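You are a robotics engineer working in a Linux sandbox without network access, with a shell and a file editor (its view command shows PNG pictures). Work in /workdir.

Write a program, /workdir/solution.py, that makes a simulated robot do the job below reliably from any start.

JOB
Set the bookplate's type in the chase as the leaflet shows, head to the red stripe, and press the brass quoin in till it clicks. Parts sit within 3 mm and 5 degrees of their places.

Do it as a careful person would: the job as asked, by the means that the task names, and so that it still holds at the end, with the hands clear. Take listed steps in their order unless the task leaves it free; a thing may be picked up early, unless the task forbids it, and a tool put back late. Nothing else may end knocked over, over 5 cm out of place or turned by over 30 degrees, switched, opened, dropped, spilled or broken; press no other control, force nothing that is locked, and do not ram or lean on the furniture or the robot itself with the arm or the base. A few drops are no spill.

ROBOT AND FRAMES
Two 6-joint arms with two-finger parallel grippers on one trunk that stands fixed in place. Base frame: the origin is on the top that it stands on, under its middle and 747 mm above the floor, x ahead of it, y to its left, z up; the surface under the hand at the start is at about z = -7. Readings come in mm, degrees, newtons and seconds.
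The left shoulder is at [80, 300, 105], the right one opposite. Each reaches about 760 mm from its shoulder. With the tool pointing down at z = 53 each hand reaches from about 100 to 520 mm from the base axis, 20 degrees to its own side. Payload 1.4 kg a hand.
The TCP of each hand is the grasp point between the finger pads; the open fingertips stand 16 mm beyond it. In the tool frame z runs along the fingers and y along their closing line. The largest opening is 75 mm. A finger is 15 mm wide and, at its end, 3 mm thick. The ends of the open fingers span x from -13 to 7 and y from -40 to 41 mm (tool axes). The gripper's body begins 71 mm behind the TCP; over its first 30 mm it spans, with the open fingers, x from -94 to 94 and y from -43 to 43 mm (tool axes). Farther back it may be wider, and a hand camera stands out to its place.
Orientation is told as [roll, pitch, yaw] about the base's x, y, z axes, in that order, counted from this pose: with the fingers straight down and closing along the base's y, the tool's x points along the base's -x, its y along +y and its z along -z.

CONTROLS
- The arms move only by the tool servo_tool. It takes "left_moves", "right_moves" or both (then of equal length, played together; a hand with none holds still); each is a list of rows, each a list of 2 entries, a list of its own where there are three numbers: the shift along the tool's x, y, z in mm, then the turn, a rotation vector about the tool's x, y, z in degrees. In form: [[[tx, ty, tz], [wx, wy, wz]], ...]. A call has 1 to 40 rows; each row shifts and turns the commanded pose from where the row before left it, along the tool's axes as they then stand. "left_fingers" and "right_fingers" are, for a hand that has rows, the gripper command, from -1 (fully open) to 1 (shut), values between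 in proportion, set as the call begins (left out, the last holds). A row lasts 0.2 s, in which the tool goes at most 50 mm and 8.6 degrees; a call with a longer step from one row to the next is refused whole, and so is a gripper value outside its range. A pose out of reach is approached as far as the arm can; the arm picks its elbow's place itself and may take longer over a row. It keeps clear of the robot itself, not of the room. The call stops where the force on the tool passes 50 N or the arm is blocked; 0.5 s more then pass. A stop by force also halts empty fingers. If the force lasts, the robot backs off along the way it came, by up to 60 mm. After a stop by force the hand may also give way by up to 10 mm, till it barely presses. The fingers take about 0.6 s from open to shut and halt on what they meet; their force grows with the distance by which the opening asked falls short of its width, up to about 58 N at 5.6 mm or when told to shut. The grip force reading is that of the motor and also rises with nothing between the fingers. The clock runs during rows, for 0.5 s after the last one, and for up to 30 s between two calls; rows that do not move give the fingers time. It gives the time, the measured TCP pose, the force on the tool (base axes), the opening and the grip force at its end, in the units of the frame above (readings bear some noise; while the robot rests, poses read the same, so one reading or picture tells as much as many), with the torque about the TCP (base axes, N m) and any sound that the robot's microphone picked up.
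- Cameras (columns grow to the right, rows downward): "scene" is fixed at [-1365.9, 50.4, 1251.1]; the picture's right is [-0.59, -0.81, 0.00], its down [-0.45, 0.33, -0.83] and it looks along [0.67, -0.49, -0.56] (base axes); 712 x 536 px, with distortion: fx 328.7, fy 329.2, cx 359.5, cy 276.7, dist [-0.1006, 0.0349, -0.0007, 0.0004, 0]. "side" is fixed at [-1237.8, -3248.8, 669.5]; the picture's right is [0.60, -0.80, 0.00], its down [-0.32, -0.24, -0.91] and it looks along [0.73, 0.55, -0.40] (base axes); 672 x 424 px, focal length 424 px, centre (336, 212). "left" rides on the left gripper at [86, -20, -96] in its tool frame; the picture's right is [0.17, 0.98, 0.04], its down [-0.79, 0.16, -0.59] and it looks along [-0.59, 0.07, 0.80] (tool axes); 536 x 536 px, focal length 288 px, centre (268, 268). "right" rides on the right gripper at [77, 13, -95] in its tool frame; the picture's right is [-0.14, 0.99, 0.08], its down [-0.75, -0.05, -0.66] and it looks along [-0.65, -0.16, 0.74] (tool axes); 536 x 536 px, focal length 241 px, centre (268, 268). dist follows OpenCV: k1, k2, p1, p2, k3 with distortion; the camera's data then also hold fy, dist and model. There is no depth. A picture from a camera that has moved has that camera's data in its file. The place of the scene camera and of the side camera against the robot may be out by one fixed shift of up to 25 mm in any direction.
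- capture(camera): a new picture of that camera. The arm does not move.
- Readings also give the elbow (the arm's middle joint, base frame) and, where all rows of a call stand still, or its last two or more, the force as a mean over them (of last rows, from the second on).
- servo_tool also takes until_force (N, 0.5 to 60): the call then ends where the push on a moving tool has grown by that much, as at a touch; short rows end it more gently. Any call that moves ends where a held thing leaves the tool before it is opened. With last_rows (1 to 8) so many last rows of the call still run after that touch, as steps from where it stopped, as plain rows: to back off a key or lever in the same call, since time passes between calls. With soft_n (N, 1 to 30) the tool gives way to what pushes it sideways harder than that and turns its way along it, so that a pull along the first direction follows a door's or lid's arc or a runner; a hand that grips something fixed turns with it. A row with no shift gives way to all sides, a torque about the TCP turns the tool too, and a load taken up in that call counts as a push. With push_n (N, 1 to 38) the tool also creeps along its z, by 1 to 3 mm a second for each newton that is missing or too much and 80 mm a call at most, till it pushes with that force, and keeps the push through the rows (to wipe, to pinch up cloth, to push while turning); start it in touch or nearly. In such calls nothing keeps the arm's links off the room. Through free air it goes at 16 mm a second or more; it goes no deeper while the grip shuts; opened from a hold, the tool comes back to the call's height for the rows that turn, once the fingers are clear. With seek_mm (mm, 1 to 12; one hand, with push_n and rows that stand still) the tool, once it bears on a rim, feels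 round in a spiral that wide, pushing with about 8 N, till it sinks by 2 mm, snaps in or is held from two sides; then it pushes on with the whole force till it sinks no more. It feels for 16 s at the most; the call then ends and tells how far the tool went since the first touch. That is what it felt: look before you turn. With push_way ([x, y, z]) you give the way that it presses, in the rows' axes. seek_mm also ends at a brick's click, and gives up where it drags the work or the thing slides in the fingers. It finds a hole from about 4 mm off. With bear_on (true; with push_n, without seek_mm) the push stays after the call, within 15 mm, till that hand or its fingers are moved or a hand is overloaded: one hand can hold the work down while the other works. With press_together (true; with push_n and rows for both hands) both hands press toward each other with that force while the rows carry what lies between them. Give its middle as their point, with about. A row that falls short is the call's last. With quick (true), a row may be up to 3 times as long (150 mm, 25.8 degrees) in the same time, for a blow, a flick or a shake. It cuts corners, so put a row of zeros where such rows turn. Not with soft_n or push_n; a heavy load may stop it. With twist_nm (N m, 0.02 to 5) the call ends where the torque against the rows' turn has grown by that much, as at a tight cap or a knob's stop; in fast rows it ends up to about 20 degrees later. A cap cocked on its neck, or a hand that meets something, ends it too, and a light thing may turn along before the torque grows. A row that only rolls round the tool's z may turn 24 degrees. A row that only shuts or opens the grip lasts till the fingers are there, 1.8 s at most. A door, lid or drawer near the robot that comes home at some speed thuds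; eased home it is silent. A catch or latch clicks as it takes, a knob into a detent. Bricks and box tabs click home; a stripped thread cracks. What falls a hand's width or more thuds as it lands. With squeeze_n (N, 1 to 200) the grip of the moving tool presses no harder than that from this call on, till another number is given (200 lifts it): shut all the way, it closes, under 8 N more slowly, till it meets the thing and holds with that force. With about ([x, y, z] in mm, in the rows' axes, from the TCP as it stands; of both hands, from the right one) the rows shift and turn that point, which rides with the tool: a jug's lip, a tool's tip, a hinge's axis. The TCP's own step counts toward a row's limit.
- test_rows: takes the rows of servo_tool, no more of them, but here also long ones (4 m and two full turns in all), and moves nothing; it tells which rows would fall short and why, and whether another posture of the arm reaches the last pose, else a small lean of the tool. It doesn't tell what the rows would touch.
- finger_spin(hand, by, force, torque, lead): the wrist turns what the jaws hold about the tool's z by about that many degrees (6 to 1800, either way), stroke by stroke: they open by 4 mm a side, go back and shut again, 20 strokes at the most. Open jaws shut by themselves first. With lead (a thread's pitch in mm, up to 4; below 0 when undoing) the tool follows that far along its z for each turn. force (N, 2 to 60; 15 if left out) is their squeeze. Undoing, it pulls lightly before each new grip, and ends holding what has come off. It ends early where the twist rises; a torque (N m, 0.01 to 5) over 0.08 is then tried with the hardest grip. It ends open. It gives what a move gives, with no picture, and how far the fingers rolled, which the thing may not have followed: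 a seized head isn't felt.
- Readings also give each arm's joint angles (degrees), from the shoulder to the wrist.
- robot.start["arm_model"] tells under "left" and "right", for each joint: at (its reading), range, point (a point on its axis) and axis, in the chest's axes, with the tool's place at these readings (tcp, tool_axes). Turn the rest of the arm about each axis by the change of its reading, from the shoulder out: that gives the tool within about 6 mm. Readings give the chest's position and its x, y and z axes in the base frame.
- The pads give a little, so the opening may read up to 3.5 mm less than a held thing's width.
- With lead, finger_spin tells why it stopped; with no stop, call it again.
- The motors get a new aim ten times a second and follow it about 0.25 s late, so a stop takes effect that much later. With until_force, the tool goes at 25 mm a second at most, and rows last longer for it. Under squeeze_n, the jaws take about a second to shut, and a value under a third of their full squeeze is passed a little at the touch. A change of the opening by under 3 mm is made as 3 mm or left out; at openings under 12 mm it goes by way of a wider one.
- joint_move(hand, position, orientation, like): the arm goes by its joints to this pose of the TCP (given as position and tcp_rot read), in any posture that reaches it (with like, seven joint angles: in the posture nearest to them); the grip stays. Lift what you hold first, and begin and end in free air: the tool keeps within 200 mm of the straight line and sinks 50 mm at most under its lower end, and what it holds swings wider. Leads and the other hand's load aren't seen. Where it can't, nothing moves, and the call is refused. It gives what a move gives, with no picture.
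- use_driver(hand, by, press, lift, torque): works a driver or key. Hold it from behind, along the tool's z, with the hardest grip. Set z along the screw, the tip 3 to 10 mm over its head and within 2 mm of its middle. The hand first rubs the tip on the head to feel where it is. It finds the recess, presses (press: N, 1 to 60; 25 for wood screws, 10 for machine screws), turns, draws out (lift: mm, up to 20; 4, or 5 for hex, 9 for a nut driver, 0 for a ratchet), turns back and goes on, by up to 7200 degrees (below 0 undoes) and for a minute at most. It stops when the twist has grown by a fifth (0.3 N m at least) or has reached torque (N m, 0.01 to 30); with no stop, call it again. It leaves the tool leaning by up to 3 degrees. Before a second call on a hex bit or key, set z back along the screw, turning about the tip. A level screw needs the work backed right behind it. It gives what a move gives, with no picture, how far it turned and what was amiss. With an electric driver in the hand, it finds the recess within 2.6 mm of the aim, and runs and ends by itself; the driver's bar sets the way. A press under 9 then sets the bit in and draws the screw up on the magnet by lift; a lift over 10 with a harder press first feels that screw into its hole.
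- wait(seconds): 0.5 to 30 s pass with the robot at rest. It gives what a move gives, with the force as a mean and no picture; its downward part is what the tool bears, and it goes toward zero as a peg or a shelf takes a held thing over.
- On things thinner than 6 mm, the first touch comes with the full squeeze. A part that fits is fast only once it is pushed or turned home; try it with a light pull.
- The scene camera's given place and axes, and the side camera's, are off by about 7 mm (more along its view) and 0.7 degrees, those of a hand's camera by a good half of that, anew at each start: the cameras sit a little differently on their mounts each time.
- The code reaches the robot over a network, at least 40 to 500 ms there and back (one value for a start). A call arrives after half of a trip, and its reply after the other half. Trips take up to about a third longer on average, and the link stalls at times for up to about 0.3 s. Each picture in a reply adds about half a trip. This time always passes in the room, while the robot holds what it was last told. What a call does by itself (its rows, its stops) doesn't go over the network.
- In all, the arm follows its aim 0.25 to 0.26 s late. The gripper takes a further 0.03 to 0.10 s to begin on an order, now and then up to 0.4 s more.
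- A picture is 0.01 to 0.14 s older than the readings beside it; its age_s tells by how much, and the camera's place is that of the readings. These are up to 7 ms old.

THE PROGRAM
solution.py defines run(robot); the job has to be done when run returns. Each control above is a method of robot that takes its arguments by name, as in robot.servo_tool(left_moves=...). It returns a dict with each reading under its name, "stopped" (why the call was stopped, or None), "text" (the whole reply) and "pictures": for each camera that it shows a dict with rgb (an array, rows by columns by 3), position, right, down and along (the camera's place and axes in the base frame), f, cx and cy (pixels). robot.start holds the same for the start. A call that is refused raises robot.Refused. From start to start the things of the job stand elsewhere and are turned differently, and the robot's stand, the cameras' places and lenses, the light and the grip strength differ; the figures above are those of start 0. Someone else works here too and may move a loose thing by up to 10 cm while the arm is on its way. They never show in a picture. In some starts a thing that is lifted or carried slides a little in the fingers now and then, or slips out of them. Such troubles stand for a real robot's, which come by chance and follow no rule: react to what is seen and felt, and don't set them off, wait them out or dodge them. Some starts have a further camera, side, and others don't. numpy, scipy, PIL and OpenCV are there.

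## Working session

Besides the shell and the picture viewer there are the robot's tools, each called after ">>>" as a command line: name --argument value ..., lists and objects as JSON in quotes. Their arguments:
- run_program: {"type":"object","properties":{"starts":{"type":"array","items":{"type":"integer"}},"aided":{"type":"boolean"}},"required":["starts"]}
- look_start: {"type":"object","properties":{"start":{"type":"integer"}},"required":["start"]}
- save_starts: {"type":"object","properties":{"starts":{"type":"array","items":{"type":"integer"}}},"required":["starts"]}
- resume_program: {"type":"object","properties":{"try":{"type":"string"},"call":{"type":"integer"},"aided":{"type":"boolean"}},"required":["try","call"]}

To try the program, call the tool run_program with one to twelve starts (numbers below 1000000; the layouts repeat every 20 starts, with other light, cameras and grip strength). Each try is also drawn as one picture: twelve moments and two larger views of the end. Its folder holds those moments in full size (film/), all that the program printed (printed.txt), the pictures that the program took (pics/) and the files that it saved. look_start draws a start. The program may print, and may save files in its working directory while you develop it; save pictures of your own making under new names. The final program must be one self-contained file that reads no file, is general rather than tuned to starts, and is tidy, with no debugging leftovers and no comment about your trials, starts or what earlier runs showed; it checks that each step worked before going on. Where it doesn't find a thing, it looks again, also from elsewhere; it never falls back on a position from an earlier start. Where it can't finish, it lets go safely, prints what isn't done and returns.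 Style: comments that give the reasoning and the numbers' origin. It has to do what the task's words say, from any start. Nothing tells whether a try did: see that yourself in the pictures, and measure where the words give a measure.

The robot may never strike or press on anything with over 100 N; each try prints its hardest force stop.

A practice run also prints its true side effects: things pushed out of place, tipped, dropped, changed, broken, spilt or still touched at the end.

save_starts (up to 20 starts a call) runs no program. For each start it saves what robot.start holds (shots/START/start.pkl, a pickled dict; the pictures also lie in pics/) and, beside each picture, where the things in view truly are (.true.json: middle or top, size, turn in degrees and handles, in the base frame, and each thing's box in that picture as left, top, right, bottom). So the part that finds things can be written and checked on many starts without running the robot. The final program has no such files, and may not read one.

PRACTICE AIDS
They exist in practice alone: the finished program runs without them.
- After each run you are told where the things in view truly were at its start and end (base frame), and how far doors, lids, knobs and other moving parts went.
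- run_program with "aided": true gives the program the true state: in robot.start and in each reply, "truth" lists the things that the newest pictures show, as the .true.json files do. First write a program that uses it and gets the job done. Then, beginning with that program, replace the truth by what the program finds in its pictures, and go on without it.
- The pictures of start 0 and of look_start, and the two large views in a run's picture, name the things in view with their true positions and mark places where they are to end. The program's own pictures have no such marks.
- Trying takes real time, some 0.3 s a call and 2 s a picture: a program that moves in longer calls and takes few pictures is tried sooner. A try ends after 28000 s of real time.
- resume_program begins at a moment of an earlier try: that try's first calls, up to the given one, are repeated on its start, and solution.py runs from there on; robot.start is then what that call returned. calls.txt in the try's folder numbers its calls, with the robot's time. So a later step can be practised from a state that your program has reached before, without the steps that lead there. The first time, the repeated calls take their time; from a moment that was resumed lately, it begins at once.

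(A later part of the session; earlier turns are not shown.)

```bash
cd /workdir && cat dev/src/50_arm.py dev/src/60_parts.py
```

```text
# ======================================================================================
# Moving an arm and looking through its camera
# ======================================================================================

GRID_SUPPORT = 150  # pixels of line, each way, that make a view's place certain


class Arm:
    """One arm. `aim` and `read` are poses as the robot reckons them; `pose` is the true one."""

    def __init__(self, robot, side):
        self.robot, self.side = robot, side
        self.model = ArmModel(side)
        self.fix = np.eye(4)  # what the last picture showed beyond the model
        self.heard = ""
        self.take(robot.start)
        self.aim = self.read
        self.first_view = self.as_view(robot.start["pictures"][side])
        self.mount = inv(self.read) @ self.first_view.told_pose
        self.tint, self.grid = np.zeros(2), np.eye(4)

    def take(self, reply):
        roll, pitch, yaw = reply[self.side + "_tcp_rot"]
        self.read = flat(*reply[self.side + "_position"], yaw) @ turn(1, pitch) @ turn(0, roll) @ TOOL_DOWN
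        self.joints = inverse(self.side, self.read)  # finer than the joint readings' tenth of a degree
        self.opening = reply[self.side + "_opening"]

    @property
    def pose(self):
        return self.model.pose(self.joints) @ self.fix

    @property
    def lag(self):
        """From the hand to its aim, in the world's axes. The arm is soft, so this is what it
        presses with: about 2 N a mm. It is much steadier than the force reading."""
        return self.aim[:3, 3] - self.read[:3, 3]

    def follow(self, aims, opening=None, slack=8.0, **options):
        """Run through the aims, a row each. The hand may end `slack` mm from the last one."""
        if opening is not None:
            options[self.side + "_fingers"] = float(np.clip(1 - 2 * opening / FULL_OPENING, -1, 1))
        for first in range(0, len(aims), 40):
            steps = [to_vector(inv(a) @ b) for a, b in itertools.pairwise([self.aim, *aims[first:first + 40]])]
            options[self.side + "_moves"] = np.reshape(steps, (-1, 2, 3)).tolist()
            try:
                reply = self.robot.servo_tool(**options)
            except self.robot.Refused as refusal:
                raise Trouble(f"a move was refused: {refusal}")
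            self.take(reply)
            self.heard += reply["text"].lower()
            self.aim = aims[first:first + 40][-1]
            mm, degrees = apart(self.aim, self.read)
            if reply["stopped"] or mm > slack or degrees > slack / 3:
                self.aim = self.read  # after a move that fell short the robot goes on from where it is
                raise Trouble(f"the {self.side} arm fell short: {reply['stopped']}")

    def fingers(self, opening, slack=8.0):
        self.follow([self.aim] * 4, opening, slack)

    def travel(self, postures, opening=None):
        """Go through postures, straight in the joints."""
        aims = [self.aim]
        for a, b in itertools.pairwise([inverse(self.side, self.aim), *postures]):
            count = 1
            while True:
                leg = list(forward(self.side, np.linspace(a, b, count + 1)))
                longest = max(max(np.divide(apart(*pair), (32, 7))) for pair in itertools.pairwise(leg))
                if longest <= 1:
                    break
                count = int(count * longest) + 1
            aims += leg[1:]
        self.fix = np.eye(4)
        self.follow(aims[1:] + aims[-1:], opening)

    def reading_for(self, pose):
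        joints = self.model.posture(pose @ inv(self.fix))
        if joint_room(joints) < 0:
            raise Trouble(f"a pose is out of the {self.side} arm's reach")
        return forward(self.side, joints)

    def move(self, pose, step=12.0, opening=None, within=None):
        """Go straight to a true pose through free air. The joints stick, so with `within` the
        aim is then moved on by what is missing, till the hand is that near."""
        goal = self.reading_for(pose)
        self.follow(between(self.aim, goal, step, 5) + [goal], opening)
        for _ in range(4 if within else 0):
            mm, degrees = apart(self.read, goal)
            if mm < within and degrees < within:
                break
            self.follow([self.aim @ inv(self.read) @ goal] * 2)

    def nudge(self, way, step=3.0, slack=20.0, opening=None):
        """Shift the aim (world axes), also against something; gives how far the hand came."""
        before, goal = self.read[:3, 3], shift(*way) @ self.aim
        if joint_room(inverse(self.side, goal)) < -0.5:
            raise Trouble(f"a pose is out of the {self.side} arm's reach")
        self.follow(between(self.aim, goal, step, 5) + [goal], opening, slack)
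        return self.read[:3, 3] - before

    def as_view(self, picture):
        view = View(picture)
        view.joints, view.opening = self.joints, self.opening
        return view

    def snap(self):
        return self.as_view(self.robot.capture(camera=self.side)["pictures"][self.side])

    def prepare(self, view):
        view.pose, view.tint = self.model.pose(view.joints) @ self.mount, self.tint
        view.open_sight = sight_past_hand(view, self.mount, view.opening)

    def locate(self, view):
        """Place a view on the grid, if it shows enough of it and that fits the readings."""
        self.prepare(view)
        expected = inv(self.grid) @ view.pose
        pose, support = refine_on_grid(view, expected, trust=(3, 0.7))
        if support < 4 * GRID_SUPPORT and (start := search_grid(view, expected)) is not None:
            pose, support = max((pose, support), refine_on_grid(view, start, trust=(10, 2)), key=lambda r: r[1])
        mm, degrees = apart(pose, expected)
        if support > GRID_SUPPORT and mm < 22 and degrees < 4:
            view.pose, view.on_grid = self.grid @ pose, True

    def look(self):
        """A new picture, which also tells where the hand truly is."""
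        view = self.snap()
        self.locate(view)
        if view.on_grid:
            hand = view.pose @ inv(self.mount)
            if norm(np.array(self.model.joints) - self.joints).min() > 6:
                self.model.learn([self.joints], [hand])
            self.fix = inv(self.model.pose(self.joints)) @ hand
        view.pose = self.pose @ self.mount
        return view


def sharpness(view, points):
    """A weight for how well a view resolves level points: about 1 from 300 mm straight above."""
    return (view.eye[2] * 300**2 / norm(points - view.eye) ** 3) ** 2


def from_above(views, points, values):
    """Mean of the views' `values` at the points, weighted by how well each view shows them."""
    total = weights = 0.0
    for view in views:
        weight = view.shows(points) * sharpness(view, points)
        total, weights = total + weight * sample(values(view), view.project(points)), weights + weight
    return total / (weights + 1e-4)


def warmth(view):
    """How much more orange than the mat each pixel is, 0 to 1: wood and brass stand out."""
    return np.clip((hue(view.rgb) - np.float32(view.tint)).sum(2), 0, 1)


def calibrate(arms, surveys):
    """From each arm's survey views: its camera's seat and tint, the grid's pose, the arm's model."""
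    grids, groups = [], []
    for arm, views in zip(arms, surveys):
        arm.mount = find_mount(views, arm.mount)
        arm.tint = np.median(np.concatenate([view.piece_hues[view.pieces[:, 0, 1] < view.centre[1]] for view in views
                                             if view.pose[1, 2] * SIDE[arm.side] < 0.3]), axis=0)
        for view in views:
            arm.prepare(view)
        grid, agreeing = count_cells(arm.model, views, arm.mount)
        grids.append(grid)
        groups.append(agreeing)
    # The arms can disagree by half a cell, so what both see between them decides on the cell.
    x, y = np.mgrid[50:550:4, -300:300:4]
    spots = carry(inv(grids[0]), np.dstack([x, y, 0 * x + 12]))
    first = from_above(groups[0], spots, warmth)
    nearest = np.round((carry(inv(grids[0]), [300, 0, 0]) - carry(inv(grids[1]), [300, 0, 0]))[:2] / GRID_PITCH)

    def likeness(offset):
        pair = first, from_above(groups[1], spots - np.r_[offset, 0], warmth)
        return np.multiply(*(image - cv2.GaussianBlur(image, (0, 0), 6) for image in pair)).sum()

    offset = max(((nearest + cells) * GRID_PITCH for cells in itertools.product((-1, 0, 1), repeat=2)), key=likeness)
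    grid = shift(z=GRID_HEIGHT) @ grids[0] @ from_vector(to_vector(inv(grids[0]) @ grids[1] @ shift(*-offset)) / 2)
    for arm, views, agreeing, own in zip(arms, surveys, groups, (grid, grid @ shift(*offset))):
        arm.grid = grid
        arm.model.learn([view.joints for view in agreeing],
                        [own @ view.pose @ inv(arm.mount) for view in agreeing], rounds=40)
        for view in views:
            arm.locate(view)


# ======================================================================================
# The parts. All sizes were measured by fitting these models to pictures of the things,
# and hold for a chase of 188 mm; the whole set scales with the chase.
# A part's axes, and the chase's: x along the line, y to the head, z up from its underside.
# ======================================================================================

BLOCK_LENGTH, BLOCK_HEIGHT, INK_HEIGHT = 34.25, 21.7, 22.65
# Each block's width and the outline of its mirrored letter (ink to the right of the way;
# holes after a bar). F and P are not in the bookplate; they are known so as to be left alone.
BLOCKS = {
    "star": (37.5, "0,17.1 2.2,5.2 8.7,8.7 5.2,2.2 17.2,0 5.2,-2.2 8.7,-8.7 2.2,-5.2 0,-17.1 -2.2,-5.2 "
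                   "-8.7,-8.7 -5.2,-2.2 -17.2,0 -5.2,2.2 -8.7,8.7 -2.2,5.2"),
    "E": (24.1, "-10.5,15 10.4,15 10.3,8.4 8.1,8.4 8.1,-8.4 10.3,-8.4 10.4,-15 -10.4,-15 -10.4,-2.2 -5.6,-2.2 "
                "-5.1,-8.5 0.5,-8.6 0.5,-3.1 -3.5,-3.1 -3.5,3.6 0.5,3.6 0.5,8.6 -5.1,8.5 -5.6,3.1 -10.5,3.1"),
    "X": (27.1, "-10.9,15 -2.6,15 -2.6,8.7 -3.6,8.6 -1.9,4.1 0.6,8.6 -0.3,8.5 -0.4,15 11.4,15 11.3,8.4 9.5,8.4 "
                "4.9,1.1 10.1,-8.5 11.8,-8.4 11.9,-15 2.8,-15 2.9,-8.7 4.7,-8.6 2.1,-3.2 -1.1,-8.7 0.6,-8.8 "
                "0.7,-15 -12,-15 -11.8,-8.5 -10.1,-8.4 -4.7,0.3 -9,8.4 -10.8,8.4"),
    "L": (22.6, "-3.1,15 9.6,15 9.4,8.5 7.5,8.5 7.5,-8.4 9.4,-8.4 9.6,-15 -9.6,-15 -9.6,-1.5 -5.1,-1.5 "
                "-4.5,-8.5 0,-8.5 0,8.5 -3,8.5"),
    "I": (14.1, "-5.5,15 5.5,15 5.4,8.4 3.4,8.4 3.4,-8.4 5.4,-8.4 5.5,-15 -5.5,-15 -5.4,-8.4 -3.4,-8.4 "
                "-3.4,8.4 -5.4,8.4"),
    "B": (25.6, "11.2,15 11,8.4 8.9,8.4 8.9,-8.5 11,-8.5 11.2,-15 -3.1,-15 -7.7,-13.9 -10.5,-10.7 -11.2,-6 "
                "-10.3,-2.1 -8.2,0.5 -10.1,3 -10.9,7 -10,11.2 -7.3,14 -3,15 "
                "| -1.7,8.6 -3.1,6.9 -3.1,4.8 -1.7,3.1 1.5,3 1.5,8.6 "
                "| -1.9,-2.5 -3.6,-4.3 -3.5,-6.8 -1.9,-8.6 1.5,-8.7 1.5,-2.4"),
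    "R": (28.6, "12.7,15 12.6,8.5 10.3,8.5 10.3,-8.5 12.7,-8.5 12.8,-15 0.4,-15 0.5,-8.4 2.4,-8.4 2.4,-3 "
                "-0.5,-3.1 -1.6,-4.9 -1.9,-11 -3.3,-13.9 -6,-15 -12.8,-15 -12.7,-8.5 -10.1,-8.5 -9.6,-3.2 "
                "-7.8,0 -10.1,2.8 -11,7 -9.9,11.4 -6.9,14.1 -3.1,15 "
                "| -1,8.6 -2.6,6.9 -2.7,4.5 -1.2,2.6 2.4,2.4 2.4,8.7"),
    "S": (21.2, "-8.5,14.4 -5.1,14.3 -4.6,12.4 -1.5,14.4 2,15.1 5.9,13.8 8.2,10.8 9.2,6.5 8.8,1.9 6.9,-1.8 "
                "3.4,-3.7 -1.1,-5.2 -2.4,-7.3 -1.1,-9.6 2.1,-9 4.6,-5 8.9,-4.7 8.9,-14.4 5.5,-14.4 4.9,-12.4 "
                "1.9,-14.4 -1.6,-15.1 -5.7,-14 -8.3,-10.8 -9.1,-6 -8.5,-1.2 -6.5,2.2 -2.8,4 1.2,5.5 2.4,7.5 "
                "1.2,9.5 -1.7,9 -4,5.4 -8.5,5"),
    "F": (20.0, "-8.3,15 8.3,15 8.3,8.3 6.4,8.3 6.4,-8.5 8.3,-8.5 8.3,-15 -2.8,-15 -2.8,-8.5 0.4,-8.5 0.4,-3.2 "
                "-2.6,-3.2 -2.6,3.5 0.4,3.5 0.4,8.4 -4.3,8.4 -4.3,2.4 -8.3,2.4"),
    "P": (30.0, "13.4,15 13.4,8.3 10.6,8.3 10.6,-8.5 13.4,-8.5 13.4,-15 -3.6,-15 -3.6,-8.5 1.5,-8.5 1.5,-4.2 "
                "-4.5,-3.8 -9.8,-1.8 -12.5,1.5 -13.3,5.7 -12.3,10 -9.3,13.3 -4,15 "
                "| -2,8.3 -4,6.5 -4,4.2 -2,2.4 1.6,2.1 1.6,8.5"),
}
# The forme as the leaflet shows it from above, stripe at the top, in the order of its steps.
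FORME = [["star", "X", "E", "star"], ["reglet"], ["S", "I", "R", "B", "I", "L"], ["bar"], ["quoin"]]


def corners(low, high):
    return np.array(list(itertools.product(*zip(low, high))), float)


def centred(width, length, height, bottom=0.0):
    return np.array([[-width / 2, -length / 2, bottom], [width / 2, length / 2, height]])


class Kind:
    """A sort of part at this start's size: its edges, its bounds, and the box that it is held by."""

    def __init__(self, name, shape, scale, ink=()):
        self.name, self.shape = name, shape.scaled(scale)
        self.bounds = np.array([self.shape.pieces[:, 0].min(0), self.shape.pieces[:, 0].max(0)])
        self.size = self.bounds[1] - self.bounds[0]
        self.handle = self.shape.boxes[-1]
        self.ink = [outline * scale for outline in ink]

    def rests(self):
        """The ways in which it can lie, upright first, each centred over the origin."""
        turns = [turn(0, 0), turn(0, 90), turn(0, -90), turn(1, 90), turn(1, -90), turn(0, 180)]
        poses = []
        for rest in turns[:6 if self.ink else 2]:
            points = carry(rest, corners(*self.bounds))
            poses.append(shift(*-points.mean(0)[:2], -points[:, 2].min()) @ rest)
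        return poses

    @functools.cache
    def face(self, step):
        """Points over a block's top and a rim round it, and how light they should look."""
        half = np.ceil((self.size[:2] / 2 + 1.5) / step).astype(int)
        x, y = np.meshgrid(*((np.arange(-n, n) + 0.5) * step for n in half))
        fine = np.full((8 * len(x), 8 * len(x.T)), 0.3, np.float32)
        for outlines, level in (([corners(*self.bounds)[[0, 2, 6, 4], :2]], 1), (self.ink, 0)):
            cv2.fillPoly(fine, [np.int32((outline / step + half) * 8) for outline in outlines], level)
        picture = cv2.resize(cv2.GaussianBlur(fine, (0, 0), 4), x.shape[::-1], interpolation=cv2.INTER_AREA)
        return np.dstack([x, y, 0 * x + self.size[2]]), picture


def make_kinds(scale):
    kinds = {}
    for name, (width, text) in BLOCKS.items():
        shape = Shape().box(*centred(width, BLOCK_LENGTH, BLOCK_HEIGHT), step=3)
        top = shape.pieces[:, 0, 2] > BLOCK_HEIGHT - 0.1
        shape.pieces[top, 4, :2] = shape.pieces[top, 2:4, :2].sum(1)  # the top is lighter than what is round it
        ink = [np.array([point.split(",") for point in outline.split()], float) for outline in text.split("|")]
        for outline in ink:
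            for a, b in zip(outline, np.roll(outline, -1, axis=0)):
                shape.line([*a, INK_HEIGHT], [*b, INK_HEIGHT], dark=[b[1] - a[1], a[0] - b[0], 0] / norm(b - a), step=3)
        kinds[name] = Kind(name, shape, scale, ink)
    for name, thickness in (("reglet", 9.0), ("bar", 17.1)):
        kinds[name] = Kind(name, Shape().box(*centred(126.2, thickness, 20.1)), scale)
    # The quoin's body tapers over its lowest 5 mm; on it stands a tab to hold it by.
    quoin, profile = Shape(), np.array([[-6.1, 0], [-8.1, 5], [-8.1, 20.1], [8.1, 20.1], [8.1, 5], [6.1, 0]])
    sides = np.roll(profile, -1, axis=0) - profile
    normals = np.c_[np.zeros(6), -sides[:, 1], sides[:, 0]] / norm(sides)[:, None]
    for i, (point, side) in enumerate(zip(profile, sides)):
        if i not in (1, 4):
            quoin.line([-35.1, *point], [35.1, *point], normals[[i - 1, i]])
        for end in (-1, 1):
            quoin.line([35.1 * end, *point], [35.1 * end, *point + side], (normals[i], (end, 0, 0)), step=3)
    quoin.solid(*centred(70.2, 16.2, 20.1, bottom=3)).box(*centred(28, 7.8, 34.2, bottom=20.1), step=3)
    kinds["quoin"] = Kind("quoin", quoin, scale)
    return kinds


class Chase:
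    """A frame on a plate. At its foot two shoulders leave a pocket for the quoin."""

    def __init__(self, pose=np.eye(4), scale=1.0):
        self.pose, self.scale = pose, scale
        floor, rim, wall, head, shoulder, pocket = 11.15, 23.05, 64.1, 56.15, -44.0, 36.25
        self.floor, self.rim, self.wall, self.head, self.shoulder = scale * np.array([floor, rim, wall, head, shoulder])
        shape = Shape().box(*centred(187.6, 171.7, floor), step=6).box(*centred(171.3, 155.4, rim, floor), step=6)
        shape.boxes = shape.boxes[:1]
        right = np.array([[pocket, -head], [pocket, shoulder], [wall, shoulder], [wall, head]])
        inside = np.r_[right, right[::-1] * [-1, 1]]
        for a, b in zip(inside, np.roll(inside, -1, axis=0)):
            inward = np.r_[a[1] - b[1], b[0] - a[0], 0] / norm(b - a)
            shape.line([*a, rim], [*b, rim], ((0, 0, 1), inward), step=5)
            shape.line([*a, floor], [*b, floor], (inward, inward), step=6)
        self.stripe = np.array([[-30.3, 60.85, rim], [30.3, 60.85, rim], [30.3, 73.4, rim], [-30.3, 73.4, rim]])
        for a, b in zip(self.stripe, np.roll(self.stripe, -1, axis=0)):
            shape.line(a, b)
        for sign, solid in itertools.product((-1, 1), ([[0, head, 0], [85.6, 77.7, rim]],
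                                                       [[0, -head, 0], [85.6, -77.7, rim]],
                                                       [[wall, -head, 0], [85.6, head, rim]],
                                                       [[pocket, -head, 0], [wall, shoulder, rim]])):
            shape.solid(*np.sort(np.multiply(solid, [sign, 1, 1]), axis=0))
        self.shape, self.stripe = shape.scaled(scale), self.stripe * scale

    def covers(self, point, margin=0.0):
        return (abs(carry(inv(self.pose), point)[..., :2]) < self.shape.boxes[0, 1, :2] + margin).all(-1)


class Thing:
    """A part as last seen. `place` is its pose in the chase's axes once it is meant to go there."""

    def __init__(self, kind, pose, score):
        self.kind, self.pose, self.score = kind, pose, score
        self.place = None

    @property
    def shape(self):
        return self.kind.shape

    @property
    def middle(self):
        return carry(self.pose, self.kind.bounds.mean(0))
```

```bash
cd /workdir && cat dev/src/70_find.py dev/lib.py dev/t8.py dev/t6.py; cat solution.py
```

```text
# ======================================================================================
# Finding things in pictures
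# ======================================================================================

BENCH = np.array([[-60.0, -580.0], [720.0, 660.0]])  # the corners of what the arms can reach


def around(point, radius):
    return np.asarray(point)[:2] + [[-radius], [radius]]


def level_grid(area, step, height):
    x, y = np.mgrid[area[0, 0]:area[1, 0]:step, area[0, 1]:area[1, 1]:step]
    return np.dstack([x, y, 0 * x + height])


def best_views(views, points, count):
    """The views that show the points best: most of them, large, and from above."""
    def worth(view):
        return view.shows(points).mean() ** 4 * view.eye[2] / norm(view.eye - points.mean(0)) ** 3

    return sorted((view for view in views if view.shows(points).mean() > 0.3), key=worth)[:-count - 1:-1]


def fit_lying(views, shape, guess, others=(), reach=4.0):
    """Fit something that lies on a level surface: it can only slide and turn about the upright."""
    upright = abs(guess[2, :3]) > 0.7
    return fit_edges(views, shape, guess, np.r_[3.0 * ~upright, 4.0 * upright, 0], reach, others)


def outline_candidates(views, shape, rest, area, floor, count):
    """Poses at which the top edges of a shape, lying as `rest`, match the views' edges best.
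    All views are laid onto the level of that top, where only edges of that height agree."""
    middles, halves = carry(rest, shape.pieces[:, 0]), shape.pieces[:, 1] @ rest[:3, :3].T
    top = middles[:, 2] > middles[:, 2].max() - 1.1
    middles, halves, height = middles[top, :2] @ [1, 1j], halves[top, :2] @ [1, 1j], middles[top, 2].mean()
    step = 2.0 if np.ptp(area, axis=0).max() > 400 else 1.0
    points = level_grid(area, step, floor + height)
    edges, weights = 0.0, 1e-6
    for view in views:
        weight = cv2.erode(view.shows(points).astype(np.float32), np.ones((5, 5))) * sharpness(view, points)
        field = edge_field(sample(view.rgb, view.project(points)), 0.7, 0.06)
        edges, weights = edges + weight * (field @ np.complex64([1, -1j])), weights + weight
    size = [fft.next_fast_len(n) for n in points.shape[:2]]
    spectrum = fft.fft2(ndimage.gaussian_filter(np.complex64(edges / weights), 0.6), size)
    dots = (middles[:, None] + halves[:, None] * [-0.67, 0, 0.67]).ravel() / step
    twice = np.repeat(halves**2 / abs(halves), 3)
    best, best_yaw = np.zeros(size), np.zeros(size)
    for yaw in np.arange(0, 360, 3 if abs(middles).max() > 40 else 6):
        spin, pattern = np.exp(1j * np.radians(yaw)), np.zeros(size, np.complex64)
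        at = np.round(dots * spin)
        np.add.at(pattern, (at.real.astype(int), at.imag.astype(int)), twice * spin**2)
        match = fft.ifft2(spectrum * fft.fft2(pattern).conj()).real
        best_yaw[match > best] = yaw
        best = np.maximum(best, match)
    peaks = np.argwhere((best == ndimage.maximum_filter(best, int(16 / step))) & (best > 0))
    peaks = peaks[np.argsort(-best[tuple(peaks.T)])[:count]]
    return [flat(*area[0] + peak * step, floor, best_yaw[tuple(peak)]) @ rest for peak in peaks]


def hue_at(views, points):
    """The hue of these points against the mat's, as the best views of them have it."""
    found = [hue(sample(view.rgb, view.project(points)[None]))[0][view.shows(points)] - view.tint
             for view in best_views(views, points, 3)]
    return np.concatenate(found).mean(0) if found else np.zeros(2)


def find_chase(views, area=BENCH, scales=(0.94, 1.0, 1.06)):
    found = []
    for scale in scales:
        model = Chase(scale=scale)
        for guess in outline_candidates(views, model.shape, np.eye(4), area, 0.0, 2):
            for pose in (guess, guess @ turn(2, 180)):
                shown = best_views(views, carry(pose, model.shape.pieces[:, 0]), 6)
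                fit = fit_edges(shown, model.shape, pose, [3, 3, 0, 0, 0, 3, 0.03], reach=6)
                chase = Chase(fit.pose, scale * fit.size)
                if hue_at(views, carry(chase.pose, (chase.stripe + chase.stripe.mean(0)) / 2))[0] > 0.2:
                    found.append((fit.score, chase))
    score, chase = max(found, key=lambda pair: pair[0], default=(0, None))
    return chase if score > 0.45 else None


def face_match(view, kind, pose, others=()):
    """How like its letter a block's face looks (a correlation; 0 if most of it is hidden)."""
    points, expected = kind.face(round(np.clip(0.9 * norm(view.eye - pose[:3, 3]) / view.focal, 0.5, 1.5), 1))
    points = carry(pose, points)
    seen = view.shows(points)
    for shape, place in others:
        seen &= ~hidden_by(shape.boxes, place, points.reshape(-1, 3), view.eye).reshape(seen.shape)
    if seen.mean() < 0.4 or carry(inv(pose), view.eye)[2] < kind.size[2] + 20:
        return 0.0
    a, b = (v[seen] - v[seen].mean() for v in (np.float32(sample(view.rgb, view.project(points))[..., 1]), expected))
    return float(a @ b / (norm(a) * norm(b) + 1e-6))


def read_block(view, kinds, spot, radius, floor=0.0, others=()):
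    """The upright block near a spot, as the kind and pose that match best."""
    step = round(np.clip(norm(view.eye - spot) / view.focal, 0.8, 1.3), 1)
    half = int((radius + 22) / step)
    x, y = np.meshgrid(*[(np.arange(-half, half) + 0.5) * step] * 2)
    patch = np.dstack([x, y, 0 * x + kinds[0].size[2]])
    green = cv2.GaussianBlur(np.float32(view.rgb[..., 1]), (0, 0), 0.5)
    guesses = []
    for yaw in range(0, 360, 8):
        frame = flat(*spot[:2], floor, yaw)
        picture = sample(green, view.project(carry(frame, patch)))
        for kind in kinds:
            match = cv2.matchTemplate(picture, kind.face(step)[1], cv2.TM_CCOEFF_NORMED)
            offsets = (np.dstack(np.indices(match.shape)[::-1]) - np.array(match.shape[::-1]) // 2) * step
            peak = np.unravel_index(np.where(norm(offsets) <= radius, match, -1).argmax(), match.shape)
            guesses.append(Thing(kind, frame @ shift(*offsets[peak]), match[peak]))
    tried = []
    for guess in sorted(guesses, key=lambda thing: -thing.score):
        if len(tried) < 5 and not any(t.kind is guess.kind and apart(t.pose, guess.pose)[1] < 20 for t in tried):
            pose = fit_lying([view], guess.shape, guess.pose, others, reach=3).pose
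            tried.append(Thing(guess.kind, pose, face_match(view, guess.kind, pose, others)))
    return max(tried, key=lambda thing: thing.score)


def find_blocks(views, kinds, area, floor=0.0):
    """All upright blocks in an area. Patches of wood colour of a block's size tell where to read."""
    points = level_grid(area, 3.0, floor + 15)
    wood = np.float32(from_above(views, points, warmth))
    wood = cv2.GaussianBlur(wood - cv2.morphologyEx(wood, cv2.MORPH_OPEN, np.ones((19, 19))), (0, 0), 3.5)
    blocks = []
    for spot in points[(wood == ndimage.maximum_filter(wood, 7)) & (wood > 0.08)]:
        reads = [read_block(view, kinds, spot, 20, floor)
                 for view in best_views(views, spot + corners(*centred(36, 36, 8)), 2)]
        blocks += [block for block in reads if block.score > 0.6]
    blocks.sort(key=lambda block: -block.score)
    return [b for i, b in enumerate(blocks) if all(norm(b.middle - other.middle) > 22 for other in blocks[:i])]


def find_plain(views, kind, area, rests, floor=0.0, others=()):
    """Likely poses of a thing by its edges alone, best first."""
    found = []
    for rest in rests:
        for guess in outline_candidates(views, kind.shape, rest, area, floor, 25 if area is BENCH else 6):
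            shown = best_views(views, carry(guess, kind.shape.pieces[:, 0]), 4)
            fit = fit_lying(shown, kind.shape, guess, others)
            found.append(Thing(kind, fit.pose, fit.score * fit.count / (fit.count + 15)))
    return sorted(found, key=lambda thing: -thing.score)


import glob as _g, pickle, json, time, sys
for _f in sorted(_g.glob('/workdir/dev/src/*.py')): exec(compile(open(_f).read(),_f,'exec'))
np.set_printoptions(precision=2,suppress=True,linewidth=170)
def read_pose(r,h):
    a=r[h+'_tcp_rot'];return shift(*r[h+'_position'])@turn(2,a[2])@turn(1,a[1])@turn(0,a[0])@TOOL_DOWN
def draw(view,items,z=2,box=None):
    im=cv2.resize(view.rgb[...,::-1],None,fx=z,fy=z,interpolation=cv2.INTER_CUBIC)
    for k,(sh,pose) in enumerate(items):
        P=visible_pieces(view,sh,pose,[it for j,it in enumerate(items) if j!=k])
        for a,b in zip(view.project(carry(pose,P[:,0]-.5*P[:,1])),view.project(carry(pose,P[:,0]+.5*P[:,1]))):
            cv2.line(im,tuple(np.int32(((a+.5)*z-.5)*16)),tuple(np.int32(((b+.5)*z-.5)*16)),(0,255,0),1,cv2.LINE_AA,4)
    if box is not None:
        c,r=box;c=np.clip(np.int32(c),r,536-r);im=im[(c[1]-r)*z:(c[1]+r)*z,(c[0]-r)*z:(c[0]+r)*z]
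    return im[::-1,::-1].copy()
def sheet(ims,cols,name='m',labels=None):
    ims=[i.copy() for i in ims]
    if labels:
        for i,l in zip(ims,labels): cv2.putText(i,str(l),(3,14),0,.45,(0,0,0),3);cv2.putText(i,str(l),(3,14),0,.45,(0,255,255),1)
    H=max(i.shape[0] for i in ims);W=max(i.shape[1] for i in ims)
    ims=[cv2.copyMakeBorder(i,0,H-i.shape[0],0,W-i.shape[1],0) for i in ims]
    while len(ims)%cols: ims.append(ims[0]*0)
    cv2.imwrite('/workdir/pics/'+name+'.png',np.vstack([np.hstack(ims[i:i+cols]) for i in range(0,len(ims),cols)]))
def truth(s,run='010'):
    T={}
    for e in pickle.load(open(f'/workdir/runs/{run}_start{s}/log.pkl','rb')):
        t=e['truth'];t=t['things'] if isinstance(t,dict) else t
        for x in t or []:
            if x['centre'][2]>-50 and not any(k[0]==x['name'] and norm(np.array(k[1])-x['centre'])<5 for k in T): T[x['name'],tuple(x['centre'])]=x
    return list(T.values())
def mosaic(V,z=20,res=1.5,box=(-50,700,-560,660)):
    X,Y=np.meshgrid(np.arange(box[1],box[0],-res),np.arange(box[3],box[2],-res),indexing='ij');P=np.dstack([X,Y,0*X+z]);best=np.zeros(X.shape);out=np.zeros(X.shape+(3,),np.uint8)
    for v in V:
        w=v.shows(P)*v.eye[2]/norm(P-v.eye)**3;m=w>best;out[m]=sample(v.rgb,v.project(P))[m];best[m]=w[m]
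    return out[...,::-1].copy(),lambda p:(int((box[3]-p[1])/res),int((box[1]-p[0])/res))
def draw_truth(im,f,T):
    for t in T:
        if 'size' in t:
            c=carry(flat(*t['centre'],t['yaw']),np.array([[1,1,0],[1,-1,0],[-1,-1,0],[-1,1,0]])*t['size']/2);cv2.polylines(im,[np.array([f(p) for p in c])],True,(0,255,0),1)
class Fake: pass
def survey(s,run='010'):
    L=pickle.load(open(f'/workdir/runs/{run}_start{s}/log.pkl','rb'));R=Fake();R.start=dict(L[0]['r']);R.start['pictures']={e['h']:e['pic'] for e in (L[0],L[2])}
    arms=[Arm(R,h) for h in SIDE];S=[]
    for a in arms:
        V=[]
        for e in L:
            if e['h']==a.side and e['r'][a.side+'_opening']>70: a.take(e['r']);V.append(a.as_view(e['pic']))
        S.append(V)
    calibrate(arms,S);return arms,S
STARTS=(101,102,103,104,106,110,112,115,116,117)
def bundle(make,P0,inst,spread,its=6,psd=3.):
    "inst: list of dict(views,pose,scale); fits shared params"
    K=list(P0);p=dict(P0);k=len(K);spread=np.maximum(spread,1e-4)
    for it in range(its):
        sh=make(p);H=np.zeros((k,k));G=np.zeros(k);dP=[]
        for n in K:
            q=dict(p);q[n]+=1e-5;dP.append(make(q).pieces[:,0]-sh.pieces[:,0])
        for c in inst:
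            f=fit_edges(c['views'],sh.scaled(c['scale']),c['pose'],spread,reach=5 if it<2 else 3);c['pose']=f.pose;c['scale']*=f.size;c['fit']=f
            T=c['pose']@np.diag([c['scale']]*3+[1]);M=np.diag(np.r_[np.zeros(k),1/spread**2]);b=np.zeros(k+7)
            if 's0' in c: M[-1,-1]+=1/.0015**2;b[-1]-=(c['scale']/c['s0']-1)/.0015**2
            for v in c['views']:
                P=visible_pieces(v,sh,T)
                if not len(P): continue
                idx=[np.argmin(norm((sh.pieces-x).reshape(-1,15))) for x in P]
                m,nr,off,cl=edge_candidates(v,P,T,4);w=cl*np.exp(-.5*(off/(1.8 if it<2 else .7))**2);w/=w.sum(1,keepdims=True)+.25
                r=(w*off).sum(1)/(w.sum(1)+1e-9);w=w.sum(1)/.5**2
                J=np.array([((v.project(carry(T,P[:,0]+d[idx]))-m)*nr).sum(1)*1e5 for d in dP]+[((v.project(carry(T@from_vector(u*1e-5),P[:,0]*(1+u[6]*1e-5)))-m)*nr).sum(1)*1e5 for u in np.eye(7)]).T
                M+=(J.T*w)@J;b+=J.T@(w*r)
            X=M[:k,k:]@inv(M[k:,k:]);H+=M[:k,:k]-X@M[k:,:k];G+=b[:k]-X@b[k:]
        pr=np.full(k,1/psd**2);d=np.linalg.solve(H+np.diag(pr),G-pr*np.array([p[n]-P0[n] for n in K]))
        for n,x in zip(K,d):p[n]+=x
    print({n:round(float(x),2) for n,x in p.items()},np.array([c['fit'].score for c in inst]));return p
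def wide(views,sh,pose,r=15,a=3):
    P=[(v,visible_pieces(v,sh,pose)) for v in views];D=np.array(list(itertools.product(np.arange(-r,r+1.),np.arange(-r,r+1.),[0])));best=(-9e9,)
    F=[edge_field(v.rgb,1.,.04) for v in views]
    for y in np.arange(-a,a+1.):
        T=shift(*pose[:3,3])@turn(2,y)@shift(*-pose[:3,3])@pose;sc=0
        for (v,p),f in zip(P,F):
            if not len(p): continue
            m=carry(T,p[:,0]);t=v.project(carry(T,p[:,0]+p[:,1]))-v.project(m);an=2*np.arctan2(t[:,0],-t[:,1]);sc=sc+(sample(f,v.project(m+D[:,None]))*np.c_[np.cos(an),np.sin(an)]).sum((1,2))
        if np.max(sc)>best[0]: best=(np.max(sc),shift(*D[np.argmax(sc)])@T)
    return best[1]
from lib import *
D=pickle.load(open('surv.pkl','rb'))
def nm(t):
    n=t['name'];return n.split()[1].upper() if 'letter' in n else {'star':'star','wooden':'reglet','metal':'bar','spring':'quoin'}.get(n.split()[0],n)
for s,(arms,S,T) in D.items():
    if len(sys.argv)>1 and str(s) not in sys.argv: continue
    V=[v for W in S for v in W if v.on_grid];t0=time.time();ch=find_chase(V);t1=time.time()
    c=[x for x in T if 'chase' in x['name']][0];M=ch.pose@inv(flat(*c['centre'][:2],0,c['yaw']));K=make_kinds(ch.scale)
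    def tag(b):
        t=min(T,key=lambda t:norm(carry(M,t['centre'])[:2]-b.middle[:2]));d=norm(carry(M,t['centre'])[:2]-b.middle[:2])
        ok=d<10 and nm(t)==b.kind.name;fl=abs(wrap(yaw_of(inv(M)@b.pose)-t['yaw']))>8 and b.kind.name in 'EXLBRS'
        return f"{b.kind.name}{'' if ok else '?'+(nm(t) if d<25 else '')}{'^' if ok and fl else ''} {b.score:.2f}"
    B=find_blocks(V,[k for k in K.values() if k.ink],BENCH);t2=time.time()
    print(s,round(ch.scale*360-c['size'][0]-c['size'][1],1),', '.join(map(tag,B)))
    for n in('reglet','bar','quoin'):
        F=find_plain(V,K[n],BENCH,[K[n].rests()[n=='quoin']]);print('    ',[(tag(b),hue_at(V,carry(b.pose,corners(*K[n].bounds)*.5+[0,0,5])).round(1).tolist().__format__('') if 0 else '%.1f %.1f'%tuple(hue_at(V,carry(b.pose,corners(*K[n].bounds)*.5+[0,0,5])))) for b in F if not ch.covers(b.middle)][:3])
    print('    t',round(t1-t0),round(t2-t1),round(time.time()-t2))
from lib import *
out={};IM=[]
for s in STARTS:
    t=time.time();arms,S=survey(s);out[s]=(arms,S,truth(s))
    print(s,round(time.time()-t),[(a.tint,len(a.model.joints),''.join('%d'%v.on_grid for v in V),norm(a.model.misses(a.model.values,[v.joints for v in V],np.array([v.pose@inv(a.mount) for v in V]))[:,:3]).max().round(1),a.model.values[:3]) for a,V in zip(arms,S)])
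    im,f=mosaic([v for V in S for v in V if v.on_grid],res=2.4);draw_truth(im,f,truth(s));IM.append(im)
pickle.dump(out,open('surv.pkl','wb'));sheet(IM,3,labels=STARTS)
import numpy as np, cv2, pickle, json
from scipy.spatial.transform import Rotation as Rot
R0=np.diag([-1.,1,-1])
def rpy(r,p,y): return Rot.from_euler('xyz',[r,p,y],degrees=True).as_matrix()@R0
def torpy(R): return Rot.from_matrix(R@R0.T).as_euler('xyz',degrees=True)
class Arm:
    def __init__(s,robot,h):
        s.robot=robot;s.h=h;s.upd(robot.start);s.cp=s.p.copy();s.cR=s.R.copy()
    def upd(s,r):
        s.r=r;s.p=np.array(r[s.h+'_position']);s.R=rpy(*r[s.h+'_tcp_rot'])
    def go(s,p,R,fingers=None,step=40,still=0,**kw):
        p=np.array(p,float)
        rv=Rot.from_matrix(s.cR.T@R).as_rotvec(degrees=True)
        n=int(max(1,np.ceil(np.linalg.norm(p-s.cp)/step),np.ceil(np.linalg.norm(rv)/8)))
        rows=[];Rc=s.cR.copy()
        for i in range(n):
            rows.append([(Rc.T@(p-s.cp)/n).tolist(),(rv/n).tolist()])
            Rc=Rc@Rot.from_rotvec(rv/n,degrees=True).as_matrix()
        rows+=[[[0,0,0],[0,0,0]]]*still
        a={s.h+'_moves':rows}
        if fingers is not None:a[s.h+'_fingers']=fingers
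        r=s.robot.servo_tool(**a,**kw)
        s.cp=p;s.cR=R;s.upd(r)
        print(s.h,'t',r['time'],'cmd',p.round(1),torpy(R).round(1),'err',(s.p-p).round(1),Rot.from_matrix(s.R@R.T).as_rotvec(degrees=True).round(1),'F',r[s.h+'_ft_force'],r[s.h+'_joint angles'],r['stopped'],list(r['pictures']))
        return r
def Rx(a): return Rot.from_euler('x',a,degrees=True).as_matrix()
def Ry(a): return Rot.from_euler('y',a,degrees=True).as_matrix()
def Rz(a): return Rot.from_euler('z',a,degrees=True).as_matrix()
def fk(h,q):
    sg=1 if h=='left' else -1
    A=Rz(q[0]);p=np.array([60,300*sg,105.])+A@[20,0,0]
    A=A@Ry(q[1]);p=p+A@[0,0,264]
    A=A@Ry(q[2]-90);p=p+A@[245,0,60]
    A=A@Ry(q[3]-90);p=p+A@[0,0,-74]
    A=A@Rx(q[4])@Rz(q[5]);p=p+A@[-44,0,-166.3]
    return p,A@R0
LOG=[]
def snap(a):
    r=a.robot.capture(camera=a.h);p=r['pictures'][a.h]
    LOG.append(dict(h=a.h,pic=p,r={k:v for k,v in a.r.items() if k not in('pictures','truth')},truth=r.get('truth')))
def dump(): pickle.dump(LOG,open('log.pkl','wb'))
LIM=np.array([[-140,140],[-86,116],[4,173],[-87,87],[-87,87],[-117,117.]])
def ik(h,p,R):
    sg=1 if h=='left' else -1
    M=R@R0;w=np.array(p)+M@[44,0,166.3]-[60,300*sg,105]
    a=np.degrees(np.arctan2(w[1],w[0]));N=Rz(-a)@M
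    b=np.degrees(np.arctan2(N[0,2],N[2,2]));c=np.degrees(np.arcsin(-N[1,2]));d=np.degrees(np.arctan2(N[1,0],N[1,1]))
    r=np.hypot(w[0],w[1])-20+74*np.sin(np.radians(b));z=w[2]+74*np.cos(np.radians(b))
    l2=np.hypot(245,60);D=np.hypot(r,z)
    if D>264+l2-1: return None
    q2=np.degrees(np.arctan2(r,z)-np.arccos((264**2+D*D-l2*l2)/(2*264*D)))
    q3=180-np.degrees(np.arccos((264**2+l2*l2-D*D)/(2*264*l2)))+np.degrees(np.arctan2(60,245))
    q=np.array([a,q2,q3,b-q2-q3+180,c,d])
    return q if ((q>LIM[:,0])&(q<LIM[:,1])).all() else None
OUT=open('out.txt','w')
def say(*a): print(*a,file=OUT,flush=True)
def path(s,poses,fingers=None,still=0,**kw):
    rows=[]
    for p,R in poses:
        rows.append([(s.cR.T@(p-s.cp)).tolist(),Rot.from_matrix(s.cR.T@R).as_rotvec(degrees=True).tolist()]);s.cp,s.cR=p,R
    rows+=[[[0,0,0],[0,0,0]]]*still
    for i in range(0,len(rows),40):
        a={s.h+'_moves':rows[i:i+40]}
        if fingers is not None:a[s.h+'_fingers']=fingers
        s.upd(s.robot.servo_tool(**a,**kw))
    if s.r['stopped'] or np.linalg.norm(s.p-s.cp)>8 or Rot.from_matrix(s.R.T@s.cR).magnitude()>.04: say('SHORT',s.h,s.p,s.cp,s.r['stopped']);s.cp,s.cR=s.p,s.R
def goq(s,*qs,**kw):
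    q0=ik(s.h,s.cp,s.cR);P=[]
    for q in qs:
        q=np.array(q,float);n=int(max(1,np.ceil(np.linalg.norm(q-q0)/4.5)))
        P+=[fk(s.h,q0+(q-q0)*(i+1)/n) for i in range(n)];q0=q
    path(s,P,**kw)
def run(robot):
    try: main(robot)
    finally: dump()
def main(robot):
    A={h:Arm(robot,h) for h in('left','right')}
    home=[0,-15,103,85,0,0]
    for h,a in A.items():
        LOG.append(dict(h=h,pic=robot.start['pictures'][h],r={k:v for k,v in robot.start.items() if k not in('pictures','truth')},truth=robot.start.get('truth')))
        goq(a,home,still=1);snap(a)
    for h,a in A.items():
        sg=1 if h=='left' else -1;m=np.array([sg,1,1,1,sg,sg])
        for q in ([10,-20,100,85,15,85],[20,-20,100,85,-15,85],[-10,-30,115,85,-30,105],[-30,5,87,85,0,10],[-35,-10,92,85,0,-80],[-20,-30,112,85,30,-110]):
            goq(a,q*m,still=1);snap(a)
        if h=='left': goq(a,[-35,5,115,35,0,0]*m,still=1,fingers=1);snap(a)
        goq(a,home)
```

```bash
cd /workdir/dev && sed -i "s/-t\['yaw'\]))>8/-t.get('yaw',0)))>8/" t8.py && time python3 t8.py
```

```text
101 -0.1 X 0.94, star 0.93, S 0.92, R 0.92, L 0.91, I 0.89, E 0.89, star 0.88, B 0.88, I 0.85, I? 0.61
     [('reglet 0.86', '0.1 0.2'), ('reglet? 0.53', '0.0 0.0'), ('reglet?bar 0.53', '0.0 0.0')]
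     [('bar 0.91', '-0.0 -0.0'), ('bar?reglet 0.50', '0.1 0.1'), ('bar?reglet 0.49', '0.1 0.0')]
     [('quoin 0.50', '0.1 0.3'), ('quoin? 0.39', '0.0 0.0'), ('quoin? 0.37', '-0.0 -0.0')]
    t 3 6 3
102 0.2 star 0.94, E 0.93, star 0.93, B 0.92, I 0.92, X 0.91, S 0.91, R 0.91, I 0.90, L 0.90, P 0.81
     [('reglet 0.80', '0.3 0.4'), ('reglet?bar 0.45', '-0.0 -0.0'), ('reglet? 0.39', '-0.0 -0.0')]
     [('bar 0.76', '-0.0 -0.1'), ('bar? 0.45', '0.0 0.0'), ('bar?reglet 0.44', '0.1 0.1')]
     [('quoin 0.62', '0.2 0.5'), ('quoin?quoin 0.48', '0.1 0.5'), ('quoin? 0.37', '-0.0 -0.1')]
    t 3 5 3
103 -0.5 star 0.96, star 0.93, R 0.93, S 0.92, I 0.90, B 0.89, I 0.89, L 0.89, X 0.87, E 0.87, F 0.85
     [('reglet 0.91', '0.4 0.4'), ('reglet?bar 0.50', '-0.0 -0.0'), ('reglet? 0.40', '0.1 0.1')]
     [('bar 0.82', '-0.0 -0.0'), ('bar?bar 0.49', '-0.0 -0.0'), ('bar?reglet 0.42', '0.1 0.1')]
     [('quoin?quoin 0.52', '0.1 0.3'), ('quoin? 0.39', '0.1 0.0'), ('quoin? 0.38', '-0.0 -0.0')]
    t 3 4 3
104 0.4 I 0.94, R 0.92, star 0.92, F 0.91, X 0.91, star 0.90, I 0.87, L 0.86, E 0.86, B 0.85, S 0.84, P 0.84, P? 0.67, I? 0.61
     [('reglet 0.82', '0.4 0.3'), ('reglet? 0.55', '-0.0 0.0'), ('reglet?reglet 0.49', '0.1 0.1')]
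     [('bar 0.77', '-0.0 -0.1'), ('bar?reglet 0.51', '0.2 0.2'), ('bar?bar 0.45', '-0.0 -0.0')]
     [('quoin 0.74', '0.1 0.3'), ('quoin?quoin 0.55', '0.1 0.3'), ('quoin? 0.43', '-0.0 -0.1')]
    t 3 4 3
106 -0.7 star 0.96, star 0.94, X 0.93, R 0.89, I 0.89, I 0.89, L 0.87, E 0.87, S 0.85, B 0.81, P 0.74
     [('reglet 0.85', '0.3 0.2'), ('reglet? 0.44', '0.0 0.0'), ('reglet? 0.44', '0.0 0.0')]
     [('bar 0.80', '-0.0 -0.1'), ('bar?reglet 0.51', '0.2 0.1'), ('bar? 0.45', '0.0 -0.0')]
     [('quoin 0.60', '0.1 0.2'), ('quoin?bar 0.43', '-0.0 -0.0'), ('quoin? 0.43', '-0.0 -0.0')]
    t 3 4 3
110 -0.5 star 0.96, E 0.96, B 0.95, R 0.95, star 0.95, P 0.95, L 0.95, S 0.93, I 0.92, X 0.91, I 0.87, F 0.81, F? 0.65, L? 0.63
     [('reglet 0.73', '0.3 0.4'), ('reglet? 0.54', '-0.0 0.0'), ('reglet? 0.51', '-0.0 0.0')]
     [('bar 0.84', '-0.0 -0.1'), ('bar?reglet 0.48', '0.2 0.3'), ('bar?bar 0.39', '-0.0 -0.0')]
     [('quoin 0.67', '0.1 0.2'), ('quoin?quoin 0.49', '0.0 0.2'), ('quoin? 0.42', '0.0 0.0')]
    t 3 5 3
112 -0.9 L 0.97, star 0.96, star 0.95, X 0.95, S 0.95, E 0.95, B 0.95, P 0.94, R 0.93, I 0.92, I 0.91, F 0.62, P? 0.60
     [('reglet 0.81', '0.1 0.2'), ('reglet? 0.57', '-0.0 0.1'), ('reglet? 0.57', '-0.0 0.1')]
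     [('bar 0.70', '-0.0 -0.1'), ('bar? 0.45', '-0.0 0.0'), ('bar? 0.44', '-0.0 0.0')]
     [('quoin 0.67', '0.0 0.2'), ('quoin?quoin 0.51', '-0.0 0.0'), ('quoin? 0.36', '-0.0 -0.0')]
    t 3 5 3
115 -0.3 I 0.95, star 0.93, B 0.92, X 0.91, star 0.91, E 0.90, R 0.89, P 0.82, S 0.81, L 0.81, I 0.73, P? 0.62, I? 0.60
     [('reglet 0.74', '0.2 0.2'), ('reglet? 0.47', '0.0 0.0'), ('reglet?bar 0.45', '-0.0 -0.0')]
     [('bar 0.77', '-0.0 -0.1'), ('bar?bar 0.42', '-0.0 -0.0'), ('bar?reglet 0.40', '0.2 0.1')]
     [('quoin 0.66', '0.2 0.4'), ('quoin?quoin 0.49', '0.2 0.4'), ('quoin? 0.34', '-0.0 -0.1')]
    t 3 6 3
116 0.0 star 0.95, L 0.94, E 0.93, B 0.93, F 0.92, I 0.91, R 0.90, X 0.90, I 0.87, S 0.87, star 0.79, P 0.79
     [('reglet 0.89', '0.4 0.2'), ('reglet? 0.46', '-0.0 -0.1'), ('reglet?bar 0.44', '0.0 -0.0')]
     [('bar 0.80', '-0.0 -0.1'), ('bar?reglet 0.69', '0.4 0.2'), ('bar? 0.48', '-0.0 -0.0')]
     [('quoin?quoin 0.50', '0.1 0.1'), ('quoin? 0.37', '-0.0 -0.1'), ('quoin? 0.36', '-0.0 -0.1')]
    t 3 4 3
117 0.4 L 0.97, star 0.96, star 0.93, E 0.93, S 0.89, I 0.89, I 0.88, X 0.85, B 0.85, R 0.85, I? 0.70
     [('reglet 0.84', '0.3 0.3'), ('reglet? 0.49', '-0.0 0.0'), ('reglet?bar 0.49', '-0.0 -0.0')]
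     [('bar 0.77', '-0.0 -0.0'), ('bar?reglet 0.49', '0.2 0.2'), ('bar? 0.47', '-0.0 0.0')]
     [('quoin 0.75', '0.1 0.3'), ('quoin? 0.42', '-0.1 -0.0'), ('quoin? 0.40', '-0.0 0.1')]
    t 3 6 3
real	1m46.790s
user	1m44.665s
sys	0m3.392s
```

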